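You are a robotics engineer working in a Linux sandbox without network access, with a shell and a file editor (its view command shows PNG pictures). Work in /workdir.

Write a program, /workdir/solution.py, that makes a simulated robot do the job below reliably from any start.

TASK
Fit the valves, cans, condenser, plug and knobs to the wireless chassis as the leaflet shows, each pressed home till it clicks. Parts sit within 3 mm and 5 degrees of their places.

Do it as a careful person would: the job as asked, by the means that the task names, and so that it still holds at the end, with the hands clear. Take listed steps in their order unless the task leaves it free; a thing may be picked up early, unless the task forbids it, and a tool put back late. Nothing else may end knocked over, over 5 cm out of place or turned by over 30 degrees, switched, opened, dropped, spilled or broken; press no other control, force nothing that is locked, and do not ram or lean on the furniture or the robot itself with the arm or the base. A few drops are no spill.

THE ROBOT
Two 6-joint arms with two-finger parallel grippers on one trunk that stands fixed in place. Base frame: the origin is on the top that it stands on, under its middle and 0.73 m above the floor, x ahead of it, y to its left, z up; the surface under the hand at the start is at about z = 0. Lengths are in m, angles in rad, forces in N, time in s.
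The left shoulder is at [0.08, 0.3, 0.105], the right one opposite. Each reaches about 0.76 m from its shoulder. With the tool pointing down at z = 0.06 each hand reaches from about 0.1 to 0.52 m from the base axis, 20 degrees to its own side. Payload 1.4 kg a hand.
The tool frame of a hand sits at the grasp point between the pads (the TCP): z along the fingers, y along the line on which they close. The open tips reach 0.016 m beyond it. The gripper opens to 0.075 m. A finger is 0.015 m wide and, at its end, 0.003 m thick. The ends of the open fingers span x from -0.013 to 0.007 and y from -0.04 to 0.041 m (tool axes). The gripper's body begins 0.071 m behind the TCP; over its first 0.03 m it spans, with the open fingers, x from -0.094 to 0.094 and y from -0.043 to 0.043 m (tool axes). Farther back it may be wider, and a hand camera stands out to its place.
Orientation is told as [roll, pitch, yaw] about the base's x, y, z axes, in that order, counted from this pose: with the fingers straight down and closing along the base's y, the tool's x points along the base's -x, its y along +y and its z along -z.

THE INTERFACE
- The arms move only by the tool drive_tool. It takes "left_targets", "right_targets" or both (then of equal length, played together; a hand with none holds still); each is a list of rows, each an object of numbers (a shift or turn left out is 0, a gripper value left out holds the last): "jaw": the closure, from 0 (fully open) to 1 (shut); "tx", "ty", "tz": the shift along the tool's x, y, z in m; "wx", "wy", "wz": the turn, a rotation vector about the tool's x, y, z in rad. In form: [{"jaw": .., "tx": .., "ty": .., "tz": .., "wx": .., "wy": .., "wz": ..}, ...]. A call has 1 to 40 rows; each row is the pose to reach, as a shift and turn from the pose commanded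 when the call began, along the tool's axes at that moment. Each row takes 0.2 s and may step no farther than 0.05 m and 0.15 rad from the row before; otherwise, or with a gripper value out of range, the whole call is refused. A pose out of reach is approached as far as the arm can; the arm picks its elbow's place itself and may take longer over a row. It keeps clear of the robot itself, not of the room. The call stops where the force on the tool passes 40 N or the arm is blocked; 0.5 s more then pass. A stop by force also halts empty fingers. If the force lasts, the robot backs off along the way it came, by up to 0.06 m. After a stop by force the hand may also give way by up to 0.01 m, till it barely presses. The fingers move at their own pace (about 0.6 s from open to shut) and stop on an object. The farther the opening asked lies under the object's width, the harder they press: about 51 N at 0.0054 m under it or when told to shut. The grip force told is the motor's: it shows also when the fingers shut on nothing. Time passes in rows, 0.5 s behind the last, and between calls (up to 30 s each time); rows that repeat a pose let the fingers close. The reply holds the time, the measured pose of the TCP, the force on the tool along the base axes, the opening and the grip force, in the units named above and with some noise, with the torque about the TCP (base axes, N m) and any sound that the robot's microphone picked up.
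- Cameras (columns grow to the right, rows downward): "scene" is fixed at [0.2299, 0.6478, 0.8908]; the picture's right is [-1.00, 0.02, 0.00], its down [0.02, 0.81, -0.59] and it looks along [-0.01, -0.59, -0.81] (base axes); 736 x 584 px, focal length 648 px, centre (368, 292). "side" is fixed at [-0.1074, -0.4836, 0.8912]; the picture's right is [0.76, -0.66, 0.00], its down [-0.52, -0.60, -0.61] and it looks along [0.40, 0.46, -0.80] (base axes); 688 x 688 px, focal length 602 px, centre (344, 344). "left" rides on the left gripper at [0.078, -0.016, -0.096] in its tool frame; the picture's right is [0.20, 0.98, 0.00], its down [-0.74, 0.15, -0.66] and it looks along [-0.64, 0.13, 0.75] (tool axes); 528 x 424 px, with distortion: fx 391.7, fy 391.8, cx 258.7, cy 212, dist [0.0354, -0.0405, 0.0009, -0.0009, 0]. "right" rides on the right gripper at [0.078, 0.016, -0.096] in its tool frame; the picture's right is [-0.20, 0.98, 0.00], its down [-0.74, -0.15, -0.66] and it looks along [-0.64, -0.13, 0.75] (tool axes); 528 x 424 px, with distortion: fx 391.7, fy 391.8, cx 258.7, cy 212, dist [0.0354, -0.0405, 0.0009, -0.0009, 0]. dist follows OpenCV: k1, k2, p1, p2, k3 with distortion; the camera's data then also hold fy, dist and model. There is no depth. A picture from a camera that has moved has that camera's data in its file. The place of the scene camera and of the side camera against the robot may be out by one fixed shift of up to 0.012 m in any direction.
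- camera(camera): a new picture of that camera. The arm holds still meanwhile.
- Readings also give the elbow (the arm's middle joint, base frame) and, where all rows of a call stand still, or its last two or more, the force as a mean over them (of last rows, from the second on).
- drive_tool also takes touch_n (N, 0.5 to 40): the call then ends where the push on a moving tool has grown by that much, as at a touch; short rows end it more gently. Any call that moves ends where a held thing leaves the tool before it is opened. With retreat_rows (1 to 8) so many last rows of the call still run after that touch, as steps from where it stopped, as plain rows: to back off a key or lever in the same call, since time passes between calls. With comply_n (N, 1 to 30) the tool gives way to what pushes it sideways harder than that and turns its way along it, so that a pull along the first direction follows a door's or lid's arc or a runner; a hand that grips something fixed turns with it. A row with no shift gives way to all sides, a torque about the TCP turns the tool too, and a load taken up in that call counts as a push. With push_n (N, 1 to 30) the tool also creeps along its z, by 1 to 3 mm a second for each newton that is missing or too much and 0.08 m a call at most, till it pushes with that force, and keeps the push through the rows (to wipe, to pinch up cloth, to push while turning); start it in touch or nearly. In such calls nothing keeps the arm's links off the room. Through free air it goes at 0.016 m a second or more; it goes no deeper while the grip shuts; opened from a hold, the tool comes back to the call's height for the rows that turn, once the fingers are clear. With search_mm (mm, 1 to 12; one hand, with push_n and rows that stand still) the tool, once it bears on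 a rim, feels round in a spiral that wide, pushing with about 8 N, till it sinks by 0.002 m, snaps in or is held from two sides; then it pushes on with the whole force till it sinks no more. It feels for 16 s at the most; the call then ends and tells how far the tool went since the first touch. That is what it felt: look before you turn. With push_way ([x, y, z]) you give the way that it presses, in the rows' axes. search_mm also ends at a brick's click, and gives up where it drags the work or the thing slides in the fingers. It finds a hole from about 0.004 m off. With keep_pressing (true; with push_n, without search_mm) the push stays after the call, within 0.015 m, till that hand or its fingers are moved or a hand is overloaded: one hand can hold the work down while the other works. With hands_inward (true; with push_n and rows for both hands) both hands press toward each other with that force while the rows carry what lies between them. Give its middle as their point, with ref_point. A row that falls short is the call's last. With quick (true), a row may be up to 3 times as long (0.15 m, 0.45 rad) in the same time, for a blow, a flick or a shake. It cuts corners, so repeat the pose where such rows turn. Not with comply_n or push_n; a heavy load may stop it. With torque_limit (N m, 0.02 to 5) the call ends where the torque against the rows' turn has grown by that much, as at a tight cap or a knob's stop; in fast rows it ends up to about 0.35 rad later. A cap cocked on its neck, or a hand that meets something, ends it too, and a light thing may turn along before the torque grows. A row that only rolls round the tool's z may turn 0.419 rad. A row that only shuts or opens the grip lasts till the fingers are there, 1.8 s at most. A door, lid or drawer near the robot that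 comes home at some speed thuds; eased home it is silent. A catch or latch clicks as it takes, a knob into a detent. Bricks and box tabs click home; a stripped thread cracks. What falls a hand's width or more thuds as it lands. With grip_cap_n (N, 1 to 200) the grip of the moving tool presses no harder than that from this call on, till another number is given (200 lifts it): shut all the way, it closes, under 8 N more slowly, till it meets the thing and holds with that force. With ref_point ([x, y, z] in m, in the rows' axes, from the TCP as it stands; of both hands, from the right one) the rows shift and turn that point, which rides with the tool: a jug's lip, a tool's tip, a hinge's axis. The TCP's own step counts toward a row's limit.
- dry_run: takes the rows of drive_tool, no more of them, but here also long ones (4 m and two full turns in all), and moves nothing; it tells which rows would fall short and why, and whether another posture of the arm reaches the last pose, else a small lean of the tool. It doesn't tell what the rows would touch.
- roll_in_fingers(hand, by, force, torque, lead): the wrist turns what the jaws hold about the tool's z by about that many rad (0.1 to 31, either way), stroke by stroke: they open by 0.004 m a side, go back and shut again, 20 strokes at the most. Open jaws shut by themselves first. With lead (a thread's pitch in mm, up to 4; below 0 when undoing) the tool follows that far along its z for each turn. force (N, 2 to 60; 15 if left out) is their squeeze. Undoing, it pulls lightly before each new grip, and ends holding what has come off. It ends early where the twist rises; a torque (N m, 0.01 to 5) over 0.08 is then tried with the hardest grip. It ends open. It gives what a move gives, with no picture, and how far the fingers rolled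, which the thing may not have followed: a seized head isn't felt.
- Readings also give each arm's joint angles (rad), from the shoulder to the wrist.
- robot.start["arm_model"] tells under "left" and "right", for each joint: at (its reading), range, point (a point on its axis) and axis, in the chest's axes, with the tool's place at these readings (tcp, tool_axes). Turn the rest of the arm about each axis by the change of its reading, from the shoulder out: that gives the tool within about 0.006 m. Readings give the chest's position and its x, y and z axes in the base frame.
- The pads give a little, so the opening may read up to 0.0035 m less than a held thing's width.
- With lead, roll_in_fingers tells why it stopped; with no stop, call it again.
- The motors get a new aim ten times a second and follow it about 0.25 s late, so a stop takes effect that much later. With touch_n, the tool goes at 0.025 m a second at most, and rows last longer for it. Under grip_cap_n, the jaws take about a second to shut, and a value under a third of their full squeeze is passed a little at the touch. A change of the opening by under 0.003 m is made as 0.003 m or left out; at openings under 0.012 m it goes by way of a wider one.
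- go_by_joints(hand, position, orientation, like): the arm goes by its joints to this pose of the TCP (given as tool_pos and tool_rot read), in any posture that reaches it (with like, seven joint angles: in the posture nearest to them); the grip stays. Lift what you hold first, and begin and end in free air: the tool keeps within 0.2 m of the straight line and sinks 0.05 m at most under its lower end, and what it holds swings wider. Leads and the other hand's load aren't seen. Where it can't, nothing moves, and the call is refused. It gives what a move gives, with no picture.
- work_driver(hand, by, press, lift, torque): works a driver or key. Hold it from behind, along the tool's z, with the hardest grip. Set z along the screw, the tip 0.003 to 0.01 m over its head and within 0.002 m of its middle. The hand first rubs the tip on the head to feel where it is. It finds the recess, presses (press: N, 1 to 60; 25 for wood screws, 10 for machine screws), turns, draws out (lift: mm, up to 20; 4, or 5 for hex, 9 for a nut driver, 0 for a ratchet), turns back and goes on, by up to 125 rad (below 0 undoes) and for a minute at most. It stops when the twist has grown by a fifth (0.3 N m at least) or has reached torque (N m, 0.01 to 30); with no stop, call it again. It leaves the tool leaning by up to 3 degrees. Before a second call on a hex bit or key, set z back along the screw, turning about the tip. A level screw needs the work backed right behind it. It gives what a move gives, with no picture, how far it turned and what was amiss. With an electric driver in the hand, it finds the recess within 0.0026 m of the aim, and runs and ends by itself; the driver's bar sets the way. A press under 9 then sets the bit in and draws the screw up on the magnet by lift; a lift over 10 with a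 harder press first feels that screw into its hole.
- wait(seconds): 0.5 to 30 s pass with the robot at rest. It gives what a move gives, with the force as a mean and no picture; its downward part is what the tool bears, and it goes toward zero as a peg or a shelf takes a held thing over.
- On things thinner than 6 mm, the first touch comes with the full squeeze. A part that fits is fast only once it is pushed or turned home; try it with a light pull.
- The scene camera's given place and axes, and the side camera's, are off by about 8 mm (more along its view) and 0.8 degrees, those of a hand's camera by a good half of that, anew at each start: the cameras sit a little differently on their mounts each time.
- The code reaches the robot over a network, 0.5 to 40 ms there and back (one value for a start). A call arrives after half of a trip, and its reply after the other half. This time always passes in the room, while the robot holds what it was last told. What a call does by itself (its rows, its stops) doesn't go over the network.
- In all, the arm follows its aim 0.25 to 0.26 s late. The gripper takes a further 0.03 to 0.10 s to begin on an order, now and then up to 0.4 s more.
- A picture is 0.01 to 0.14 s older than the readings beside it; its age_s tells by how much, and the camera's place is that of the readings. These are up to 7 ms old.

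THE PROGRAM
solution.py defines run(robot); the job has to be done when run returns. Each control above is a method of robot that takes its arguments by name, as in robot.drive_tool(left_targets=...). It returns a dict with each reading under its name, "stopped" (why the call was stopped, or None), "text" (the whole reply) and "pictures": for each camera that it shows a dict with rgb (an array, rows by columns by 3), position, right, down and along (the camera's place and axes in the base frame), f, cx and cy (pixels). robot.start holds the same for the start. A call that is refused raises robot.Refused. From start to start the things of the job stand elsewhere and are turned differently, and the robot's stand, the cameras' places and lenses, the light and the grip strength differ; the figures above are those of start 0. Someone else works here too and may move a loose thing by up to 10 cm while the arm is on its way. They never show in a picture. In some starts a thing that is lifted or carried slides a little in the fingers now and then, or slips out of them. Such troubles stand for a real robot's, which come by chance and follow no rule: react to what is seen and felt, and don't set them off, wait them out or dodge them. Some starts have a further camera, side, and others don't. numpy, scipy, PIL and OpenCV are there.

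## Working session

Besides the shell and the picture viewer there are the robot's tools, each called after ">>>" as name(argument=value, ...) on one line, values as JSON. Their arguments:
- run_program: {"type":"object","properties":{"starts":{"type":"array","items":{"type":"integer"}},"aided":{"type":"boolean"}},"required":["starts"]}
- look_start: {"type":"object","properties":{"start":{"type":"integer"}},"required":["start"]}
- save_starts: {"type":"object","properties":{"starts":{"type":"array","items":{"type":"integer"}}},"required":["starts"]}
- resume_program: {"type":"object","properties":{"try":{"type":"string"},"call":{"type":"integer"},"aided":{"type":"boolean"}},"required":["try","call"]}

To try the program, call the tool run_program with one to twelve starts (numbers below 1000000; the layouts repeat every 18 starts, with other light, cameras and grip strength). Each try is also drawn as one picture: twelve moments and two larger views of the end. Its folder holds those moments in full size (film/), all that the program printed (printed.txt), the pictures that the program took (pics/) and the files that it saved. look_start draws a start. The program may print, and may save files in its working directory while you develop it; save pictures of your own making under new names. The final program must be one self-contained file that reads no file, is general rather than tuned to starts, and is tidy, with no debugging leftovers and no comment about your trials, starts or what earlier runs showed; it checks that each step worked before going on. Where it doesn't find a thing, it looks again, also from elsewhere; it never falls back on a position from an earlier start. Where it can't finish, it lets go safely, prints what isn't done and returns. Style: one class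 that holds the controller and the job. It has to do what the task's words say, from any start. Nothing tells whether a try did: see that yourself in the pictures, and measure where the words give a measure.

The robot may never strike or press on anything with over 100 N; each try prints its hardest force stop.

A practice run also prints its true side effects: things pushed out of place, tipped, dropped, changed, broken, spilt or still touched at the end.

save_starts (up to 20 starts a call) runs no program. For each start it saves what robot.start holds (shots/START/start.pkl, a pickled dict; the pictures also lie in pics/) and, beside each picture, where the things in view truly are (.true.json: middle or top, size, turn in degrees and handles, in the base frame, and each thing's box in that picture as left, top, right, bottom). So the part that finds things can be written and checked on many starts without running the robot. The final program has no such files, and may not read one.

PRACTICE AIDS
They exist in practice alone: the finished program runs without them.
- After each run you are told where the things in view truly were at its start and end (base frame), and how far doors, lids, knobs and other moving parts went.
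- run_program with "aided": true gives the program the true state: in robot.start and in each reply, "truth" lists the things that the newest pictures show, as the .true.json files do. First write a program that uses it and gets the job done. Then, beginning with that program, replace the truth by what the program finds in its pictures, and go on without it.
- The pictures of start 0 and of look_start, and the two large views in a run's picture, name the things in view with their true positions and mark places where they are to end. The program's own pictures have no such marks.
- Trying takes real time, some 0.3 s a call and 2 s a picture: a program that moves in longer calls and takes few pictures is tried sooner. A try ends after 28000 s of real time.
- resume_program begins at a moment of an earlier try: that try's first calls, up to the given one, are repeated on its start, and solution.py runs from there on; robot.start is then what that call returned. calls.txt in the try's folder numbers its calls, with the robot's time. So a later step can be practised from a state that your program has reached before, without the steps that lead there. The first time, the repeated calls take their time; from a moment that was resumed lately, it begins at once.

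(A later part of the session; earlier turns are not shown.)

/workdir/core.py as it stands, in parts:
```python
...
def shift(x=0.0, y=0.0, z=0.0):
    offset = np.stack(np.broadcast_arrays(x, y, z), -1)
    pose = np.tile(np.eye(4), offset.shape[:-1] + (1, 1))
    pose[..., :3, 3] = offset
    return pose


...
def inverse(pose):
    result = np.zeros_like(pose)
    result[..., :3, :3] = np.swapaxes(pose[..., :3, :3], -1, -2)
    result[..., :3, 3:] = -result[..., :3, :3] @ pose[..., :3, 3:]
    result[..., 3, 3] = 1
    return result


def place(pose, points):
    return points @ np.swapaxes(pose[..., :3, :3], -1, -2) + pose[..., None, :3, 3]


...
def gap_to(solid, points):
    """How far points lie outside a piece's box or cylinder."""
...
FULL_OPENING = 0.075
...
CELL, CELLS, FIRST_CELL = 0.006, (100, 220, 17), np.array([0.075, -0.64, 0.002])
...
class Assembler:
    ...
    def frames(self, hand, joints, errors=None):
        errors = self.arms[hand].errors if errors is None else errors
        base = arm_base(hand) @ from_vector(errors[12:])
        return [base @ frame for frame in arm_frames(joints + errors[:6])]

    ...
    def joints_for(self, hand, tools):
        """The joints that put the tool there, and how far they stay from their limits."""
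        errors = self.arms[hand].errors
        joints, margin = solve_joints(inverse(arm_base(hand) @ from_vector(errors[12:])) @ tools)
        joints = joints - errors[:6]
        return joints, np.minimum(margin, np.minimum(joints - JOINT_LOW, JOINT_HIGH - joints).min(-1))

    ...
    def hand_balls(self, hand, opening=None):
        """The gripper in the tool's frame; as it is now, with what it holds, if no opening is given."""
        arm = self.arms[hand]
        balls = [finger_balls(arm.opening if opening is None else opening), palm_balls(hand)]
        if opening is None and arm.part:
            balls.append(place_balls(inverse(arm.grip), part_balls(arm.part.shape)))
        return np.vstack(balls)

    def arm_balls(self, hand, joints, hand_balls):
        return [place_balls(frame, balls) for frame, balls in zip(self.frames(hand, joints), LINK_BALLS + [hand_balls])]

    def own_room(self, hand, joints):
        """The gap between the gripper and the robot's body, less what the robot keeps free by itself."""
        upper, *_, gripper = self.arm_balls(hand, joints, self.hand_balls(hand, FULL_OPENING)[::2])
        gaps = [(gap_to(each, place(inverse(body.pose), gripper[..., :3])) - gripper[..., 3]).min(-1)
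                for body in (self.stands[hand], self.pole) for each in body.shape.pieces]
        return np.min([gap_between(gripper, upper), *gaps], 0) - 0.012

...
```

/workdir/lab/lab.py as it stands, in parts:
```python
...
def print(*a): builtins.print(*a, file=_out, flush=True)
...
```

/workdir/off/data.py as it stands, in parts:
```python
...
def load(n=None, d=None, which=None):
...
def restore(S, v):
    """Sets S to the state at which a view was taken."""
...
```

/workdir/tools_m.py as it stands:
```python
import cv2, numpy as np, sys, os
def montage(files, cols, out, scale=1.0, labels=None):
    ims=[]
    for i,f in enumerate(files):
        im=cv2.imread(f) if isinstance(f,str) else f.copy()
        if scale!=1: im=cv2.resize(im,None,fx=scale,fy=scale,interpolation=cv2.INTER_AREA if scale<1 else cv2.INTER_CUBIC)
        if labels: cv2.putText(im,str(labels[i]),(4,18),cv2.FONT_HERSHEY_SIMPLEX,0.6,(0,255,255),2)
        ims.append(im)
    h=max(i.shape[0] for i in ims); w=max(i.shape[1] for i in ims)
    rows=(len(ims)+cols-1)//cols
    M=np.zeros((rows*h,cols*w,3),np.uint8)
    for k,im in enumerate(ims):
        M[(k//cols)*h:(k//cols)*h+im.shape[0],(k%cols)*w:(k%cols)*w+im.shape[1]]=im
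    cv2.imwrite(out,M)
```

```bash
cd /workdir; f() { awk -v a=$2 -v b=$3 '$1+0>=a && $1+0<=b || /heard|!!/ && $2+0>=a && $2+0<=b' runs/$1/out.txt | grep -v -E "nudge|chassis off" | cut -c1-${4:-175}; echo; }; grep -n TROUBLE runs/029_start18/out.txt | head -3 | cut -c1-200; t=$(grep TROUBLE runs/029_start18/out.txt | head -1 | awk '{print int($1)}'); f 029_start18 $((t-45)) $((t+25)) 330 | head -50
```

```text
246: 719.7   726 c267  TROUBLE Trouble('a pose was out of reach') drive:1032 < slide:1187 < pick:1779 < work_on:2010
251: 724.9   732 c273  TROUBLE Trouble('a pose was out of reach') drive:1032 < slide:1187 < back_out:1124 < recover:2030
255: 724.9   743 c273  TROUBLE Trouble('no free way for the left arm') travel:1090 < _travel:2212 < pass_on:1787 < work_on:2018
 694.6   700 c254    accept red valve rating 0.94 [0.1442 0.3455 0.0161] tilt 89 votes 0.0 moved 1.2
 694.6   707 c254   plan red valve left pass cost 4.4 (70, 11) w 25.8 (30, 62)
 694.6   707 c254   PICK red valve
 694.6   707 c254    TAKE left red valve
 702.7   712 c255     jaws left 35.8 -> 35.7 0.0
 708.2   715 c257     see v97 red valve rating 0.96 n 151 moved [-0.2 1.1 1.0 mm | 0.9 -1.7 0.0 deg] tilt 87.3 ('T', [1, 1, 0], 90)
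 709.4   716 c258     settle [-1.7 -1.2 -2.5 mm | 0.2 1.8 -0.5 deg] -> [-1.4 -0.0 -0.2 mm | 0.3 -0.0 -0.2 deg] 1
 712.0   718 c260     settle [-0.9 0.3 -1.4 mm | 0.1 -0.3 0.1 deg] -> [-0.9 0.2 -0.3 mm | -0.3 0.4 0.1 deg] 1
 712.0   718 c260     see v98 red valve rating 0.95 n 148 moved [-1.0 -0.3 -1.2 mm | -0.6 1.9 0.0 deg] tilt 89.2 ('T', [0, 0, 1], 90)
 712.0   718 c260     settle [-1.2 0.2 1.7 mm | -0.3 -1.6 0.2 deg] -> [-1.2 0.2 1.7 mm | -0.3 -1.6 0.2 deg] 0
 713.7   719 c261     settle [-0.5 0.0 -0.7 mm | -0.1 -0.2 0.3 deg] -> [-0.5 0.0 -0.7 mm | -0.1 -0.2 0.3 deg] 0
 715.2   721 c262     settle [-0.6 0.2 -1.0 mm | 0.2 -0.1 0.1 deg] -> [-0.6 0.2 -1.0 mm | 0.2 -0.1 0.1 deg] 0
 716.7   722 c263     jaws left 0.0 -> 25.5 51.2
  !! 718.2 ["left hand out of reach, approached as far as the arm can: row 5 (row 5: the arm would meet the robot's body; short by 0.005 m and 0.0 rad)"]
 719.7   726 c267  TROUBLE Trouble('a pose was out of reach') drive:1032 < slide:1187 < pick:1779 < work_on:2010
 719.7   726 c267  RECOVER
 722.0   729 c269   BACK_OUT right
 722.7   729 c270   BACK_OUT left
  !! 723.4 ["left hand out of reach, approached as far as the arm can: row 1 (row 1: the arm would meet the robot's body; short by 0.004 m and 0.0 rad)"]
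 724.9   732 c273  TROUBLE Trouble('a pose was out of reach') drive:1032 < slide:1187 < back_out:1124 < recover:2030
 724.9   732 c273  WORK_ON red valve
 724.9   734 c273   plan red valve left pass cost 3.3 (70, 12) w 26.7 (30, 67)
 724.9   734 c273   PASS_ON red valve
 724.9   743 c273  TROUBLE Trouble('no free way for the left arm') travel:1090 < _travel:2212 < pass_on:1787 < work_on:2018
 724.9   743 c273  RECOVER
 736.9   757 c275   BACK_OUT right
 737.6   758 c276   BACK_OUT left
  !! 738.4 ["left hand out of reach, approached as far as the arm can: row 1 (row 1: the arm would meet the robot's body; short by 0.003 m and 0.0 rad)"]
 739.8   761 c279  TROUBLE Trouble('a pose was out of reach') drive:1032 < slide:1187 < back_out:1124 < recover:2030
 739.8   761 c279  WORK_ON red valve
 739.8   763 c279   plan red valve left pass cost 3.3 (70, 12) w 26.7 (30, 67)
 739.8   763 c279   PASS_ON red valve
 739.8   767 c279  TROUBLE Trouble('no free way for the left arm') travel:1090 < _travel:2212 < pass_on:1787 < work_on:2018
 739.8   767 c279  RECOVER
```

```bash
cd /workdir/off && grep -h "meet the robot" ../runs/0[12]*/out.txt | cut -c1-150 | sort | uniq -c | sort -rn | head -5; OMP_NUM_THREADS=1 python3 - <<'E'
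from data import *
S,V=load(d='/workdir/runs/029_start18',which=[98]); v=V[-1]; restore(S,v); S.clutter=np.full(CELLS,0.1)
L=S.L['log']
def parts(hand,j):
    upper, *_, gripper = S.arm_balls(hand, j, S.hand_balls(hand, FULL_OPENING))
    gaps = [(gap_to(each, place(inverse(body.pose), gripper[..., :3])) - gripper[..., 3]) for body in (S.stands[hand], S.pole) for each in body.shape.pieces]
    d=cdist(gripper[:,:3],upper[:,:3])-gripper[:,3:]-upper[:,3]
    i,k=np.unravel_index(d.argmin(),d.shape)
    return 'upper %.1f'%(1000*d.min()), (1000*S.hand_balls(hand,FULL_OPENING)[i]).round(), k, [round(1000*g.min()) for g in gaps[:2]], (1000*S.hand_balls(hand,FULL_OPENING)[gaps[1].argmin()]).round()
for c in range(261,272):
    aim,j=L[c][0]['left']; print(c,L[c][1]['time_s'],j.round(3),S.frames('left',j)[3][:3,3].round(3),parts('left',j), 'own %.1f aim %.1f'%(1000*S.own_room('left',j),1000*S.own_room('left',aim)))
j=L[262][0]['left'][1]; T=S.frames('left',j)[3]; print(T)
for h in np.arange(0,0.1,0.01):
    jj,m=S.joints_for('left',shift(z=h)@T); print(round(h,2),m.round(2),parts('left',jj))
E
```

```text
      1   !! 873.7 ["left hand out of reach, approached as far as the arm can: row 2 (row 2: the arm would meet the robot's body; short by 0.01 m and 0.0 rad)
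      1   !! 865.8 ["left hand out of reach, approached as far as the arm can: row 2 (row 2: the arm would meet the robot's body; short by 0.007 m and 0.0 rad
      1   !! 858.5 ["left hand out of reach, approached as far as the arm can: row 2 (row 2: the arm would meet the robot's body; short by 0.011 m and 0.0 rad
      1   !! 851.1 ["left hand out of reach, approached as far as the arm can: row 1 (row 1: the arm would meet the robot's body; short by 0.005 m and 0.0 rad
      1   !! 845.4 ["left hand out of reach, approached as far as the arm can: row 2 (row 2: the arm would meet the robot's body; short by 0.007 m and 0.0 rad
261 715.2 [ 0.429 -0.095  2.467  1.21   0.067 -0.481] [0.127 0.324 0.027] ('upper 14.0', array([ 17.,  38., -56.,   0.]), np.int64(0), [2, 10], array([ 4., 38., 16.,  0.])) own 9.1 aim 13.4
262 716.7 [ 0.427 -0.094  2.468  1.214  0.067 -0.481] [0.126 0.324 0.028] ('upper 13.1', array([ 17.,  38., -56.,   0.]), np.int64(0), [2, 9], array([ 4., 38., 16.,  0.])) own 9.0 aim 6.8
263 716.7 [ 0.427 -0.094  2.468  1.214  0.067 -0.481] [0.126 0.324 0.028] ('upper 13.1', array([ 17.,  38., -56.,   0.]), np.int64(0), [2, 9], array([ 4., 38., 16.,  0.])) own 9.0 aim 6.8
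264 718.2 [ 0.421 -0.144  2.408  1.324  0.066 -0.483] [0.126 0.323 0.05 ] ('upper 9.7', array([ 13.,  38., -38.,   0.]), np.int64(0), [25, 8], array([ 4., 38., 16.,  0.])) own 12.9 aim 6.8
265 719.0 [ 0.424 -0.144  2.408  1.327  0.065 -0.48 ] [0.126 0.323 0.051] ('upper 9.3', array([ 13.,  38., -38.,   0.]), np.int64(0), [25, 8], array([ 4., 38., 16.,  0.])) own 12.5 aim 12.9
266 719.7 [ 0.424 -0.144  2.408  1.327  0.065 -0.48 ] [0.126 0.323 0.051] ('upper 9.3', array([ 13.,  38., -38.,   0.]), np.int64(0), [25, 8], array([ 4., 38., 16.,  0.])) own 12.5 aim 12.9
267 721.2 [ 0.424 -0.144  2.408  1.327  0.065 -0.48 ] [0.126 0.323 0.051] ('upper 9.3', array([ 13.,  38., -38.,   0.]), np.int64(0), [25, 8], array([ 4., 38., 16.,  0.])) own 12.5 aim 12.9
268 722.0 [ 0.424 -0.144  2.408  1.327  0.065 -0.48 ] [0.126 0.323 0.051] ('upper 9.3', array([ 13.,  38., -38.,   0.]), np.int64(0), [25, 8], array([ 4., 38., 16.,  0.])) own 12.5 aim 12.9
269 722.7 [ 0.424 -0.144  2.408  1.327  0.065 -0.481] [0.126 0.323 0.051] ('upper 9.3', array([ 13.,  38., -38.,   0.]), np.int64(0), [25, 8], array([ 4., 38., 16.,  0.])) own 12.6 aim 12.5
270 723.4 [ 0.424 -0.144  2.408  1.327  0.065 -0.481] [0.126 0.323 0.051] ('upper 9.3', array([ 13.,  38., -38.,   0.]), np.int64(0), [25, 8], array([ 4., 38., 16.,  0.])) own 12.6 aim 12.5
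271 724.2 [ 0.424 -0.144  2.408  1.327  0.065 -0.481] [0.126 0.323 0.051] ('upper 9.3', array([ 13.,  38., -38.,   0.]), np.int64(0), [25, 8], array([ 4., 38., 16.,  0.])) own 12.6 aim 12.6
[[-0.5685 -0.7178 -0.4018  0.1257]
 [-0.7578  0.6471 -0.0839  0.3235]
 [ 0.3203  0.2568 -0.9119  0.0278]
 [ 0.      0.      0.      1.    ]]
0.0 0.32 ('upper 13.1', array([ 17.,  38., -56.,   0.]), np.int64(0), [2, 9], array([ 4., 38., 16.,  0.]))
0.01 0.27 ('upper 12.1', array([ 17.,  38., -56.,   0.]), np.int64(0), [12, 8], array([ 4., 38., 16.,  0.]))
0.02 0.22 ('upper 9.7', array([ 13.,  38., -38.,   0.]), np.int64(0), [22, 8], array([ 4., 38., 16.,  0.]))
0.03 0.18 ('upper 9.1', array([ 13.,  38., -38.,   0.]), np.int64(0), [32, 8], array([ 4., 38., 16.,  0.]))
0.04 0.13 ('upper 6.5', array([ 10.,  38., -18.,   0.]), np.int64(0), [42, 8], array([ 4., 38., 16.,  0.]))
0.05 0.09 ('upper 5.3', array([ 7., 38.,  0.,  0.]), np.int64(0), [52, 8], array([ 4., 38., 16.,  0.]))
0.06 0.04 ('upper 3.1', array([ 7., 38.,  0.,  0.]), np.int64(0), [62, 8], array([ 4., 38., 16.,  0.]))
0.07 -0.0 ('upper 2.6', array([ 4., 38., 16.,  0.]), np.int64(0), [72, 8], array([ 4., 38., 16.,  0.]))
0.08 -0.04 ('upper 1.5', array([ 4., 38., 16.,  0.]), np.int64(0), [81, 8], array([ 4., 38., 16.,  0.]))
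0.09 -0.09 ('upper 2.9', array([ 4., 38., 16.,  0.]), np.int64(0), [89, 8], array([ 4., 38., 16.,  0.]))
```

```bash
cd /workdir && ls && wc -l src/* && cat src/a_base.py
```

```text
build.sh
core.py
devlib.py
kin.py
kin0.py
lab
off
pics
rec.py
runs
shots
solution.py
src
start0
tmp
tools_m.py
vis0.py
   442 src/a_base.py
   179 src/b_vision.py
   153 src/b_wfind.py
    92 src/b_xgrips.py
   324 src/c_motion.py
   366 src/d_scene.py
   156 src/e_plan.py
   347 src/f_job.py
     4 src/z_run.py
  2063 total
"""Fits the cans, condenser, valves, plug and knobs to the wireless chassis, in the leaflet's order.

The chassis is a known shape, so each hand camera is calibrated on it, together with its arm. Parts
are found by colour and outline in several views. A lying part is passed from one hand to the other
to bring it upright. It is lined up with its place by eye, and pressed till it clicks.
"""
import functools
import itertools
from types import SimpleNamespace as Record

import cv2
import numpy as np
from scipy import ndimage
from scipy.optimize import least_squares
from scipy.sparse.csgraph import dijkstra
from scipy.spatial import ConvexHull
from scipy.spatial.distance import cdist
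from scipy.spatial.transform import Rotation

MM = 0.001
SIDES = {"left": 1, "right": -1}
OTHER = {"left": "right", "right": "left"}
CORNERS = np.array(list(itertools.product((-1, 1), repeat=3)))


# ---- Poses are 4 x 4 matrices; these helpers take whole arrays of them ----

def shift(x=0.0, y=0.0, z=0.0):
    offset = np.stack(np.broadcast_arrays(x, y, z), -1)
    pose = np.tile(np.eye(4), offset.shape[:-1] + (1, 1))
    pose[..., :3, 3] = offset
    return pose


def turn(axis, angle):
    i, j = {"x": (1, 2), "y": (2, 0), "z": (0, 1)}[axis]
    pose = np.tile(np.eye(4), np.shape(angle) + (1, 1))
    pose[..., i, i] = pose[..., j, j] = np.cos(angle)
    pose[..., j, i] = np.sin(angle)
    pose[..., i, j] = -np.sin(angle)
    return pose


def inverse(pose):
    result = np.zeros_like(pose)
    result[..., :3, :3] = np.swapaxes(pose[..., :3, :3], -1, -2)
    result[..., :3, 3:] = -result[..., :3, :3] @ pose[..., :3, 3:]
    result[..., 3, 3] = 1
    return result


def place(pose, points):
    return points @ np.swapaxes(pose[..., :3, :3], -1, -2) + pose[..., None, :3, 3]


def from_vector(vector):
    """The pose given by a shift and a rotation vector."""
    pose = shift(*np.moveaxis(vector[..., :3], -1, 0))
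    pose[..., :3, :3] = Rotation.from_rotvec(vector[..., 3:]).as_matrix()
    return pose


def to_vector(pose):
    return np.concatenate([pose[..., :3, 3], Rotation.from_matrix(pose[..., :3, :3]).as_rotvec()], -1)


def along(axis):
    """A turn that takes z to this axis by the shortest way."""
    heading = np.arctan2(axis[..., 1], axis[..., 0])
    return turn("z", heading) @ turn("y", np.arccos(np.clip(axis[..., 2], -1, 1))) @ turn("z", -heading)


def origin_of(pose):
    return shift(*np.moveaxis(pose[..., :3, 3], -1, 0))


def on_table(pose):
    return shift(*pose[:2, 3]) @ turn("z", np.arctan2(pose[1, 0], pose[0, 0]))


def camera_pose(picture):
    pose = shift(*picture["position"])
    pose[:3, :3] = Rotation.from_matrix(np.c_[picture["right"], picture["down"], picture["along"]]).as_matrix()
    return pose


def tool_reading(reply, hand):
    pose = shift(*reply[hand + "_tool_pos"])
    pose[:3, :3] = Rotation.from_euler("xyz", reply[hand + "_tool_rot"]).as_matrix()
    return pose @ turn("y", np.pi)


def grid(*axes):
    return [values.ravel() for values in np.meshgrid(*axes, indexing="ij")]


def norm(vectors):
    return np.linalg.norm(vectors, axis=-1)


def unit(vectors):
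    return vectors / (norm(vectors)[..., None] + 1e-12)


def circle_of(count):
    return np.arange(count) * 2 * np.pi / count


# ---- The arms. Joints: swing, shoulder, elbow, wrist pitch, wrist yaw, roll ----

DOWN, UP = turn("y", np.pi), np.array([0, 0, 1.0])
UPPER_ARM, FOREARM, FOREARM_BEND, WRIST_LINK = 0.264, 0.25224, 0.24017, 0.0741
SHOULDER = np.array([0.02, 0.105])
WRIST_TO_TCP = shift(0.044, 0, 0.1662)
JOINT_LOW = np.array([-2.4, -1.53, 0.035, -1.536, -1.536, -2.059])
JOINT_HIGH = np.array([2.4, 2.059, 3.054, 1.536, 1.536, 2.059])
FRICTION = np.array([7, 5.7, 6.5, 11.5, 11, 10]) * 1e-3  # rad by which a joint stops short
LOAD_FRICTION = np.array([0, 2.15, 2, 5, 6, 0]) * 1e-3   # and more for each N m that it bears
SCATTER = np.array([1.6, 2.1, 2.6, 3, 1.8, 1.8]) * 1e-3  # rad by which that varies
PLAY = np.array([3, 0.3, 0.5, 1, 1.3, 1.4]) * 1e-3       # rad by which a link trails its motor
STIFFNESS = np.array([80, 80, 80, 10, 10, 10.0])         # N m / rad
LEAD_LIMITS = np.array([0.165] * 3 + [0.195] * 3)        # rad by which an aim may lead before the arm counts as blocked
JOINT_REACH = np.array([0.42, 0.42, 0.4, 0.26, 0.19, 0.13])  # m that the gripper goes for a rad, at most
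ERROR_SPREAD = np.array([16, 12, 12, 45, 30, 40, 4, 4, 5, 6, 5, 5, 4, 4, 4, 8, 15, 6]) * 1e-3
JOINT_SETS = np.array(list(itertools.product((0, 1), repeat=6)))
SIGHTING_POINT = shift(z=0.12)
BERTH, FAR = 0.02, 0.035                                 # the gap kept in free air; gaps are told up to FAR


def arm_base(hand):
    return shift(0.06, 0.3 * SIDES[hand], 0)


def rest_posture(hand):
    return np.array([0.45 * SIDES[hand], -0.3, 1.35, 1.3, 0, 0])


def arm_frames(joints):
    """Frames of the upper arm, forearm, wrist link and tool, counted from the arm's base."""
    swing, shoulder, elbow, pitch, yaw, roll = np.moveaxis(joints, -1, 0)
    upper = turn("z", swing) @ shift(SHOULDER[0], 0, SHOULDER[1]) @ turn("y", shoulder)
    fore = upper @ shift(z=UPPER_ARM) @ turn("y", elbow - FOREARM_BEND)
    wrist = fore @ shift(z=FOREARM) @ turn("y", pitch + FOREARM_BEND) @ shift(z=WRIST_LINK)
    return upper, fore, wrist, wrist @ turn("x", -yaw) @ turn("z", roll) @ WRIST_TO_TCP


def probed(joints):
    """These joints, and then with each one turned a hundredth of a mrad farther."""
    return joints[..., None, :] + 1e-5 * np.eye(7, 6, -1)


def loads_on(joints):
    """The torque that each joint bears from the arm's weight."""
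    _, fore, wrist, tool = arm_frames(probed(joints))
    energy = (9.8 * fore + 6.9 * wrist + 9.8 * tool @ shift(-0.03, 0, -0.11))[..., 2, 3]
    return (energy[..., 1:] - energy[..., :1]) / 1e-5


def solve_joints(tool):
    """Joints for a tool pose counted from the arm's base, and their distance from any limit."""
    wrist = tool @ inverse(WRIST_TO_TCP)
    swing = np.arctan2(wrist[..., 1, 3], wrist[..., 0, 3])
    wrist = turn("z", -swing) @ wrist
    yaw = np.arcsin(np.clip(wrist[..., 1, 2], -1, 1))
    lean = np.pi + np.arctan2(-wrist[..., 0, 2], -wrist[..., 2, 2])
    rolled = turn("x", yaw) @ turn("y", -lean) @ wrist
    out = wrist[..., 0, 3] - WRIST_LINK * np.sin(lean) - SHOULDER[0]
    up = wrist[..., 2, 3] - WRIST_LINK * np.cos(lean) - SHOULDER[1]
    stretch = (out ** 2 + up ** 2 - UPPER_ARM ** 2 - FOREARM ** 2) / (2 * UPPER_ARM * FOREARM)
    bend = np.arccos(np.clip(stretch, -1, 1))
    shoulder = np.arctan2(out, up) - np.arctan2(FOREARM * np.sin(bend), UPPER_ARM + FOREARM * np.cos(bend))
    elbow = bend + FOREARM_BEND
    joints = np.stack([swing, shoulder, elbow, lean - shoulder - elbow, yaw,
                       np.arctan2(rolled[..., 1, 0], rolled[..., 0, 0])], -1)
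    margin = np.minimum(joints - JOINT_LOW, JOINT_HIGH - joints).min(-1)
    return joints, np.minimum(margin, (bend - 0.35) / 2)


# ---- Shapes: convex pieces, each of one colour, and edges drawn on them. Sizes are given in mm ----

# Logarithms of a tone's red and blue against its green and of its lightness, then how far its
# strength, hue and lightness stray.
COLOURS = {
    "table": (-0.055, -0.05, -0.55, 0.012, 0.012, 0.2), "wood": (0.116, -0.168, -0.47, 0.032, 0.013, 0.2),
    "deck": (0, -0.015, -0.45, 0.025, 0.013, 0.28), "paper": (0.01, -0.015, -0.2, 0.025, 0.013, 0.2),
    "steel": (0.01, -0.01, -0.4, 0.05, 0.014, 0.28), "glass": (0, -0.003, -0.43, 0.027, 0.013, 0.15),
    "grey": (0, 0.023, -0.5, 0.022, 0.013, 0.17), "black": (0.04, -0.015, -0.92, 0.05, 0.028, 0.2),
    "cream": (0.031, -0.09, -0.2, 0.032, 0.015, 0.16), "gold": (0.113, -0.45, -0.55, 0.085, 0.028, 0.2),
    "copper": (0.19, -0.214, -0.64, 0.065, 0.022, 0.19), "brown": (0.2, -0.11, -0.88, 0.085, 0.03, 0.25),
    "red": (0.47, -0.042, -0.6, 0.09, 0.035, 0.2), "green": (-0.33, -0.2, -0.62, 0.11, 0.035, 0.2),
    "blue": (-0.2, 0.25, -0.56, 0.08, 0.03, 0.2), "other": (0.1, -0.1, -0.6, 0.25, 0.2, 0.4),
}


def turned(profile, at=(0, 0), sides=32):
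    """The corners of a piece of revolution, from its (radius, height) pairs."""
    angle = circle_of(sides)
    return MM * np.vstack([np.c_[at[0] + radius * np.cos(angle), at[1] + radius * np.sin(angle),
                                 np.full(sides, height)] for radius, height in profile])


def block(xs, ys, zs):
    return MM * np.array(list(itertools.product(xs, ys, zs)), float)


def bevelled(halves, bevel, height):
    """The corners of a block with bevelled edges, its middle at that height."""
    return MM * (np.vstack([CORNERS * (halves - bevel * (1 - axis)) for axis in np.eye(3)]) + height * UP)


def ring_edge(radius, height, at=(0, 0), count=40):
    """Points on an edge, each with the edge's direction."""
    angle = circle_of(count)
    return np.c_[turned([(radius, height)], at, count), -np.sin(angle), np.cos(angle), np.zeros(count)]


def flat_edge(xs, ys, height, spacing):
    edges, corners = [], np.array([(xs[i], ys[j], height) for i, j in ((0, 0), (1, 0), (1, 1), (0, 1))], float)
    for start, end in zip(corners, np.roll(corners, -1, 0)):
        count = max(2, round(norm(end - start) / spacing))
        share = (np.arange(count)[:, None] + 0.8) / (count + 0.6)
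        edges.append(np.c_[MM * (start + share * (end - start)), np.tile(unit(end - start), (count, 1))])
    return np.vstack(edges)


def piece(colour, corners, fillet=0, outlined=True):
    """Its faces tell what it hides; its box or cylinder, with rounded edges, tells what it touches."""
    low, high = corners.min(0), corners.max(0)
    faces = ConvexHull(corners[::2] if len(corners) >= 64 else corners).equations
    faces = faces[np.unique(np.round(faces * [20, 20, 20, 1000]), axis=0, return_index=True)[1]]
    return Record(colour=list(COLOURS).index(colour), corners=corners, faces=faces, outlined=outlined,
                  round=len(corners) > 8 and np.ptp((high - low)[:2]) < MM,
                  centre=(low + high) / 2, half=(high - low) / 2, fillet=fillet * MM)


def make_shape(pieces, edges=(), **facts):
    corners = np.vstack([each.corners for each in pieces])
    low, high = corners.min(0), corners.max(0)
    facts.setdefault("round", False)
    return Record(pieces=pieces, edges=np.vstack(edges) if len(edges) else np.zeros((0, 6)),
                  bounds=Record(centre=(low + high) / 2, half=(high - low) / 2, round=False, fillet=0), **facts)


def with_part(shape, part_shape, pose):
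    """A shape with a part fixed on it."""
    added = [piece(list(COLOURS)[each.colour], place(pose, each.corners), each.fillet / MM, outlined=False)
             for each in part_shape.pieces]
    return make_shape(shape.pieces + added, [shape.edges])


def gap_to(solid, points):
    """How far points lie outside a piece's box or cylinder."""
    offset = np.abs(points - solid.centre)
    if solid.round:
        beyond = np.stack([np.hypot(offset[..., 0], offset[..., 1]), offset[..., 2]], -1) - solid.half[1:]
    else:
        beyond = offset - solid.half
    beyond += solid.fillet
    return norm(np.maximum(beyond, 0)) + np.minimum(beyond.max(-1), 0) - solid.fillet


def valve_shape(radius, length, base, bulb):
    dome = [(radius * np.cos(angle), length - radius * (1 - np.sin(angle))) for angle in np.radians([0, 40, 72, 89])]
    return make_shape([piece(base, turned([(11.2, 0), (12.9, 1.7), (12.9, 20)])),
                       piece(bulb, turned([(12, 20), (radius, 32.2)] + dome), fillet=0.8 * radius)],
                      length=length * MM, round=True, sides=[[(12.9, 0), (12.9, 20), (12.9, 22), (radius, 32.2)] + dome])


def knob_shape(radius, cap, colour):
    side = [(radius, 0), (radius, 16.6), (radius - 3, 19.8)]
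    return make_shape([piece(colour, turned(side), fillet=2), piece("gold", turned([(cap, 17), (cap, 20.3)]), outlined=False)],
                      [ring_edge(cap, 20.1, count=24), ring_edge(*side[1]), ring_edge(*side[2])],
                      length=20 * MM, round=True, sides=[side])


def chassis_shape():
    pieces = [piece("deck", block((-150, 150), (-95, 95), (35, 40)), outlined=False),
              piece("black", block((-150, 150), (-95, 95), (0, 36)), outlined=False),
              piece("black", block((75.3, 139.7), (46.6, 81.4), (40, 80))),
              piece("copper", block((91.5, 123.5), (39, 89), (48, 72))),
              piece("copper", block((98.2, 131.8), (-72.8, -55.2), (40, 50.7))),
              piece("steel", turned([(18.7, 40), (18.7, 50.7)], (25, 63)))]
    edges = [flat_edge((-149.4, 149.4), (-94.6, 94.6), 40, 4.5), ring_edge(15.3, 50.7, (25, 63)),
             flat_edge((92.2, 122.8), (57.7, 70.3), 80, 2.5),
             ring_edge(1.9, 50.7, (107.5, -64), 8), ring_edge(1.9, 50.7, (122.5, -64), 8)]
    for x in (-120, -60, 0, 60, 120):
        pieces.append(piece("brown", turned([(17.5, 40), (17.5, 50.9)], (x, 0))))
        edges += [ring_edge(13.1, 50.9, (x, 0)), flat_edge((x - 15, x + 15), (-26, -20), 40, 2.5)]
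    for x in (-115, -45):
        pieces += [piece("copper", turned([(15.9, 40), (15.9, 44.4)], (x, 63))),
                   piece("copper", turned([(6.5, 44.4), (6.5, 75.4)], (x, 63), 16))]
        pieces += [piece("copper", turned([(7, z - 2.5), (9, z), (7, z + 2.5)], (x, 63), 16)) for z in (56.6, 70.6)]
    for x in (-110, -35, 40):
        pieces += [piece("gold", turned([(6.9, 40), (6.9, 45.8)], (x, -64), 16)),
                   piece("steel", turned([(2.9, 45.8), (2.9, 58.5)], (x, -64), 12))]
    return make_shape(pieces, edges)


def board_shape(half_width, fittings, edges=()):
    board = piece("wood", block((-half_width, half_width), (-110, 110), (0, 10)), outlined=False)
    return make_shape([board] + fittings, [flat_edge((-half_width, half_width), (-110, 110), 10, 4.5), *edges])


HOLDERS = [(-42, -75), (42, -75), (0, 0), (-42, 75), (42, 75)]
FIXTURES = {
    "chassis": chassis_shape(),
    "valve board": board_shape(80, [piece("wood", turned([(18, 10), (18, 19)], at)) for at in HOLDERS],
                               [ring_edge(14, 19, at) for at in HOLDERS]),
    "knob board": board_shape(95, [piece("copper", block((43.2, 76.8), (-8.8, 8.8), (10, 20.7)))]),
    "leaflet": make_shape([piece("paper", block((-211, 211), (0, 303), (-4, 0)), outlined=False),
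                           piece("paper", np.vstack([block((-211, 211), (0, 303), [-4]), block((-211, 211), [100], [-175])]),
                                 outlined=False)], [flat_edge((-211, 211), (3, 303), 0, 6)]),
}
LEAFLET_SLOPE = np.radians(60)
LEAFLET_FOOT = make_shape([piece("paper", block((-211, 211), (5, 40), (-4, 0)))])
ARM_FOOT = make_shape([piece("black", block((-36, 36), (-100, 100), (0, 20))),
                       piece("black", turned([(45, 20), (45, 140)]), fillet=10)])
CAMERA_POLE = make_shape([piece("black", turned([(55, 0), (55, 90)])), piece("black", turned([(30, 90), (30, 900)]))])

# sides: the (half width, height) pairs that the fingers meet, closing along the part's y and, if that differs, its x.
SHAPES = {
    "can": make_shape([piece("steel", turned([(19, 0), (19, 50), (17, 52)]))],
                      [ring_edge(16.2, 0), ring_edge(19, 50, count=80), ring_edge(17, 52, count=80), ring_edge(3.9, 52, count=20)],
                      length=52 * MM, round=True, sides=[[(19, 0), (19, 50), (17, 52)]]),
    "condenser": make_shape([piece("steel", turned([(14, 0), (15, 1), (15, 13.8)])),
                             piece("blue", turned([(15.1, 13.8), (15.1, 55.7)])),
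                             piece("steel", turned([(15, 55.7), (15, 58.3), (13.6, 60)]))],
                            [ring_edge(15, 58.3, count=64), ring_edge(13.6, 60, count=64)],
                            length=60 * MM, round=True, sides=[[(15, 0), (15, 58.3), (13.6, 60)]]),
    "red valve": valve_shape(16, 78, "black", "red"),
    "gold valve": valve_shape(17, 86, "black", "gold"),
    "grey valve": valve_shape(15, 68, "black", "grey"),
    "slim glass valve": valve_shape(14.5, 88, "cream", "glass"),
    "fat glass valve": valve_shape(20, 80, "green", "glass"),
    "plug": make_shape([piece("black", bevelled((6.7, 13.8, 9.8), 1, 20))]
                       + [piece("gold", turned([(1.2, 0), (1.9, 1.5), (1.9, 10)], (0, y), 12)) for y in (-7.5, 7.5)],
                       length=30 * MM, sides=[[(0, 9), (half, 10), (half, 30)] for half in (14, 7)]),
    "brown knob": knob_shape(13.5, 5.7, "brown"),
    "cream knob": knob_shape(19, 8.4, "cream"),
}

# How far over its seat a part's foot rests at most once it has entered, rests on the rim if it misses,
# and clears all of its place; and whether that rim is flat.
COIL, RING, SOCKET, SPINDLE = (3.3, 4.8, 36, False), (8, 11.2, 11.2, False), (9.3, 10, 10, True), (9, 12.8, 12.8, True)

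# The leaflet's steps: the part, where its foot ends on the chassis, and what takes it.
STEPS = [Record(name=name, seat=shift(*MM * np.array(foot)) @ turn("z", np.pi / 2), rest=MM * rest, rim=MM * rim,
                clear=MM * clear, flat=flat) for name, foot, (rest, rim, clear, flat) in (
    ("can", (-115, 63, 40), COIL), ("can", (-45, 63, 40), COIL),
    ("condenser", (25, 63, 40), RING),
    ("red valve", (-120, 0, 42), SOCKET), ("gold valve", (-60, 0, 42), SOCKET), ("grey valve", (0, 0, 42), SOCKET),
    ("slim glass valve", (60, 0, 42), SOCKET), ("fat glass valve", (120, 0, 42), SOCKET),
    ("plug", (115, -64, 41), SOCKET),
    ("brown knob", (-110, -64, 46), SPINDLE), ("cream knob", (-35, -64, 46), SPINDLE),
    ("brown knob", (40, -64, 46), SPINDLE))]

# ---- The gripper, in the tool's frame, and the arm's links ----

FULL_OPENING = 0.075
# Sections of a finger: (z, back x, front x, thickness).
FINGER = MM * np.array([(-68, -94, 18, 26), (-56, -93, 17, 26), (-47, -66, 15, 21), (-36, -48, 13, 16.5),
                        (-15, -29, 9, 9.5), (0, -17, 7, 6), (15.5, -4, 4, 3)])


def finger_section(z):
    return [np.interp(z, FINGER[:, 0], FINGER[:, column]) for column in (1, 2, 3)]


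def finger_marks(heights, spacing):
    """Points over both fingers, closer together toward the tips: x, side, whether outside, thickness, z."""
    marks = []
    for z in MM * np.array(heights):
        back, front, thick = finger_section(z)
        xs = np.linspace(back, front, 2 + int((front - back) / MM / (spacing if z > -12 * MM else 2 * spacing)))
        marks += [(x, side, outside, thick, z) for x in xs for outside in (0, 1) for side in (-1, 1)]
    return np.array(marks).T


FINE_MARKS = finger_marks([15.5, 10, 4, -3, -11, -20, -30, -42, -56], 10)
COARSE_MARKS = finger_marks([15.5, 0, -18, -38, -56], 20)


def finger_balls(opening, marks=COARSE_MARKS, swept=0.0):
    """The fingers at each opening, as balls of no size; their outsides lie farther out by what they sweep."""
    x, side, outside, thick, z = marks
    y = side * (np.asarray(opening)[..., None] / 2 + outside * (thick + swept))
    return np.stack(np.broadcast_arrays(x, y, z, 0.0), -1)


def finger_pieces(opening):
    return [piece("black", np.array([(x, side * (opening / 2 + y), z) for z, back, front, thick in FINGER[k:k + 2]
                                     for x in (back, front) for y in (0, thick)]))
            for side in (-1, 1) for k in range(len(FINGER) - 1)]


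def palm_balls(hand):
    """Balls (x, y, z, radius) that fill the palm, its motors and the camera on its rod."""
    aside = -17 * SIDES[hand]
    balls = [(x, y, -73, 15) for x in np.linspace(-82, 6, 6) for y in np.linspace(-31, 31, 4)]
    balls += [(-44, 0, z, 32) for z in (-105, -130, -155, -175)] + [(-82, y, -98, 16) for y in (-20, 0, 20)]
    balls += [(x, aside * (x + 20) / 105, -112, 9) for x in (0, 15, 30, 45, 60)] + [(86, aside, -106, 21)]
    return MM * np.array(balls, float)


PALM = [piece("black", corners, fillet) for corners, fillet in (
    (block((-97, 21), (-46, 46), (-88, -57)), 4), (turned([(33, -205), (33, -80)], (-44, 0)), 0),
    (block((-20, 105), (-34, 34), (-126, -88)), 10))]


def gap_to_gripper(balls, opening, swept):
    """The least gap between each set of balls, given in the tool's frame, and the gripper."""
    x, y, z, radius = np.moveaxis(balls, -1, 0)
    back, front, thick = finger_section(z)
    aside = np.abs(y) - opening[..., None] / 2
    beyond = np.stack([np.maximum(0.75 * (back - x), x - front), np.maximum(-aside, aside - thick - swept),
                       np.maximum(z - FINGER[-1, 0], FINGER[0, 0] - z)], -1)
    gaps = norm(np.maximum(beyond, 0)) + np.minimum(beyond.max(-1), 0)
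    return (np.min([gaps] + [gap_to(each, balls[..., :3]) for each in PALM], 0) - radius).min(-1)


def part_balls(shape):
    return np.array([(*corner, 0) for each in shape.pieces for corner in each.corners[::4 if each.round else 1]])


def place_balls(pose, balls):
    centres = place(pose, balls[..., :3])
    return np.concatenate([centres, np.broadcast_to(balls[..., 3:], centres.shape[:-1] + (1,))], -1)


def gap_between(balls, others):
    """The least gap between two sets of balls, for each of a row of postures."""
    apart = balls[..., :3] @ np.swapaxes(-2 * others[..., :3], -1, -2)
    apart += (balls[..., :3] ** 2).sum(-1)[..., None] + (others[..., :3] ** 2).sum(-1)[..., None, :]
    return (np.sqrt(np.maximum(apart, 0)) - balls[..., 3:] - others[..., None, :, 3]).min((-1, -2))


# Balls that fill the upper arm, forearm and wrist link, in their own frames.
LINK_BALLS = [MM * np.array(balls, float) for balls in (
    [(0, 0, z, 38) for z in range(0, 240, 34)] + [(0, 0, 264, 50)],
    [(x, 0, z, 36) for x, z in ((35, 25), (55, 55), (45, 90), (36, 125), (26, 160), (16, 195), (8, 225))]
    + [(0, y, 252, 36) for y in (-15, 15)],
    [(-x, 0, z, 38) for x, z in ((55, -5), (72, -5), (55, -25))])]
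```

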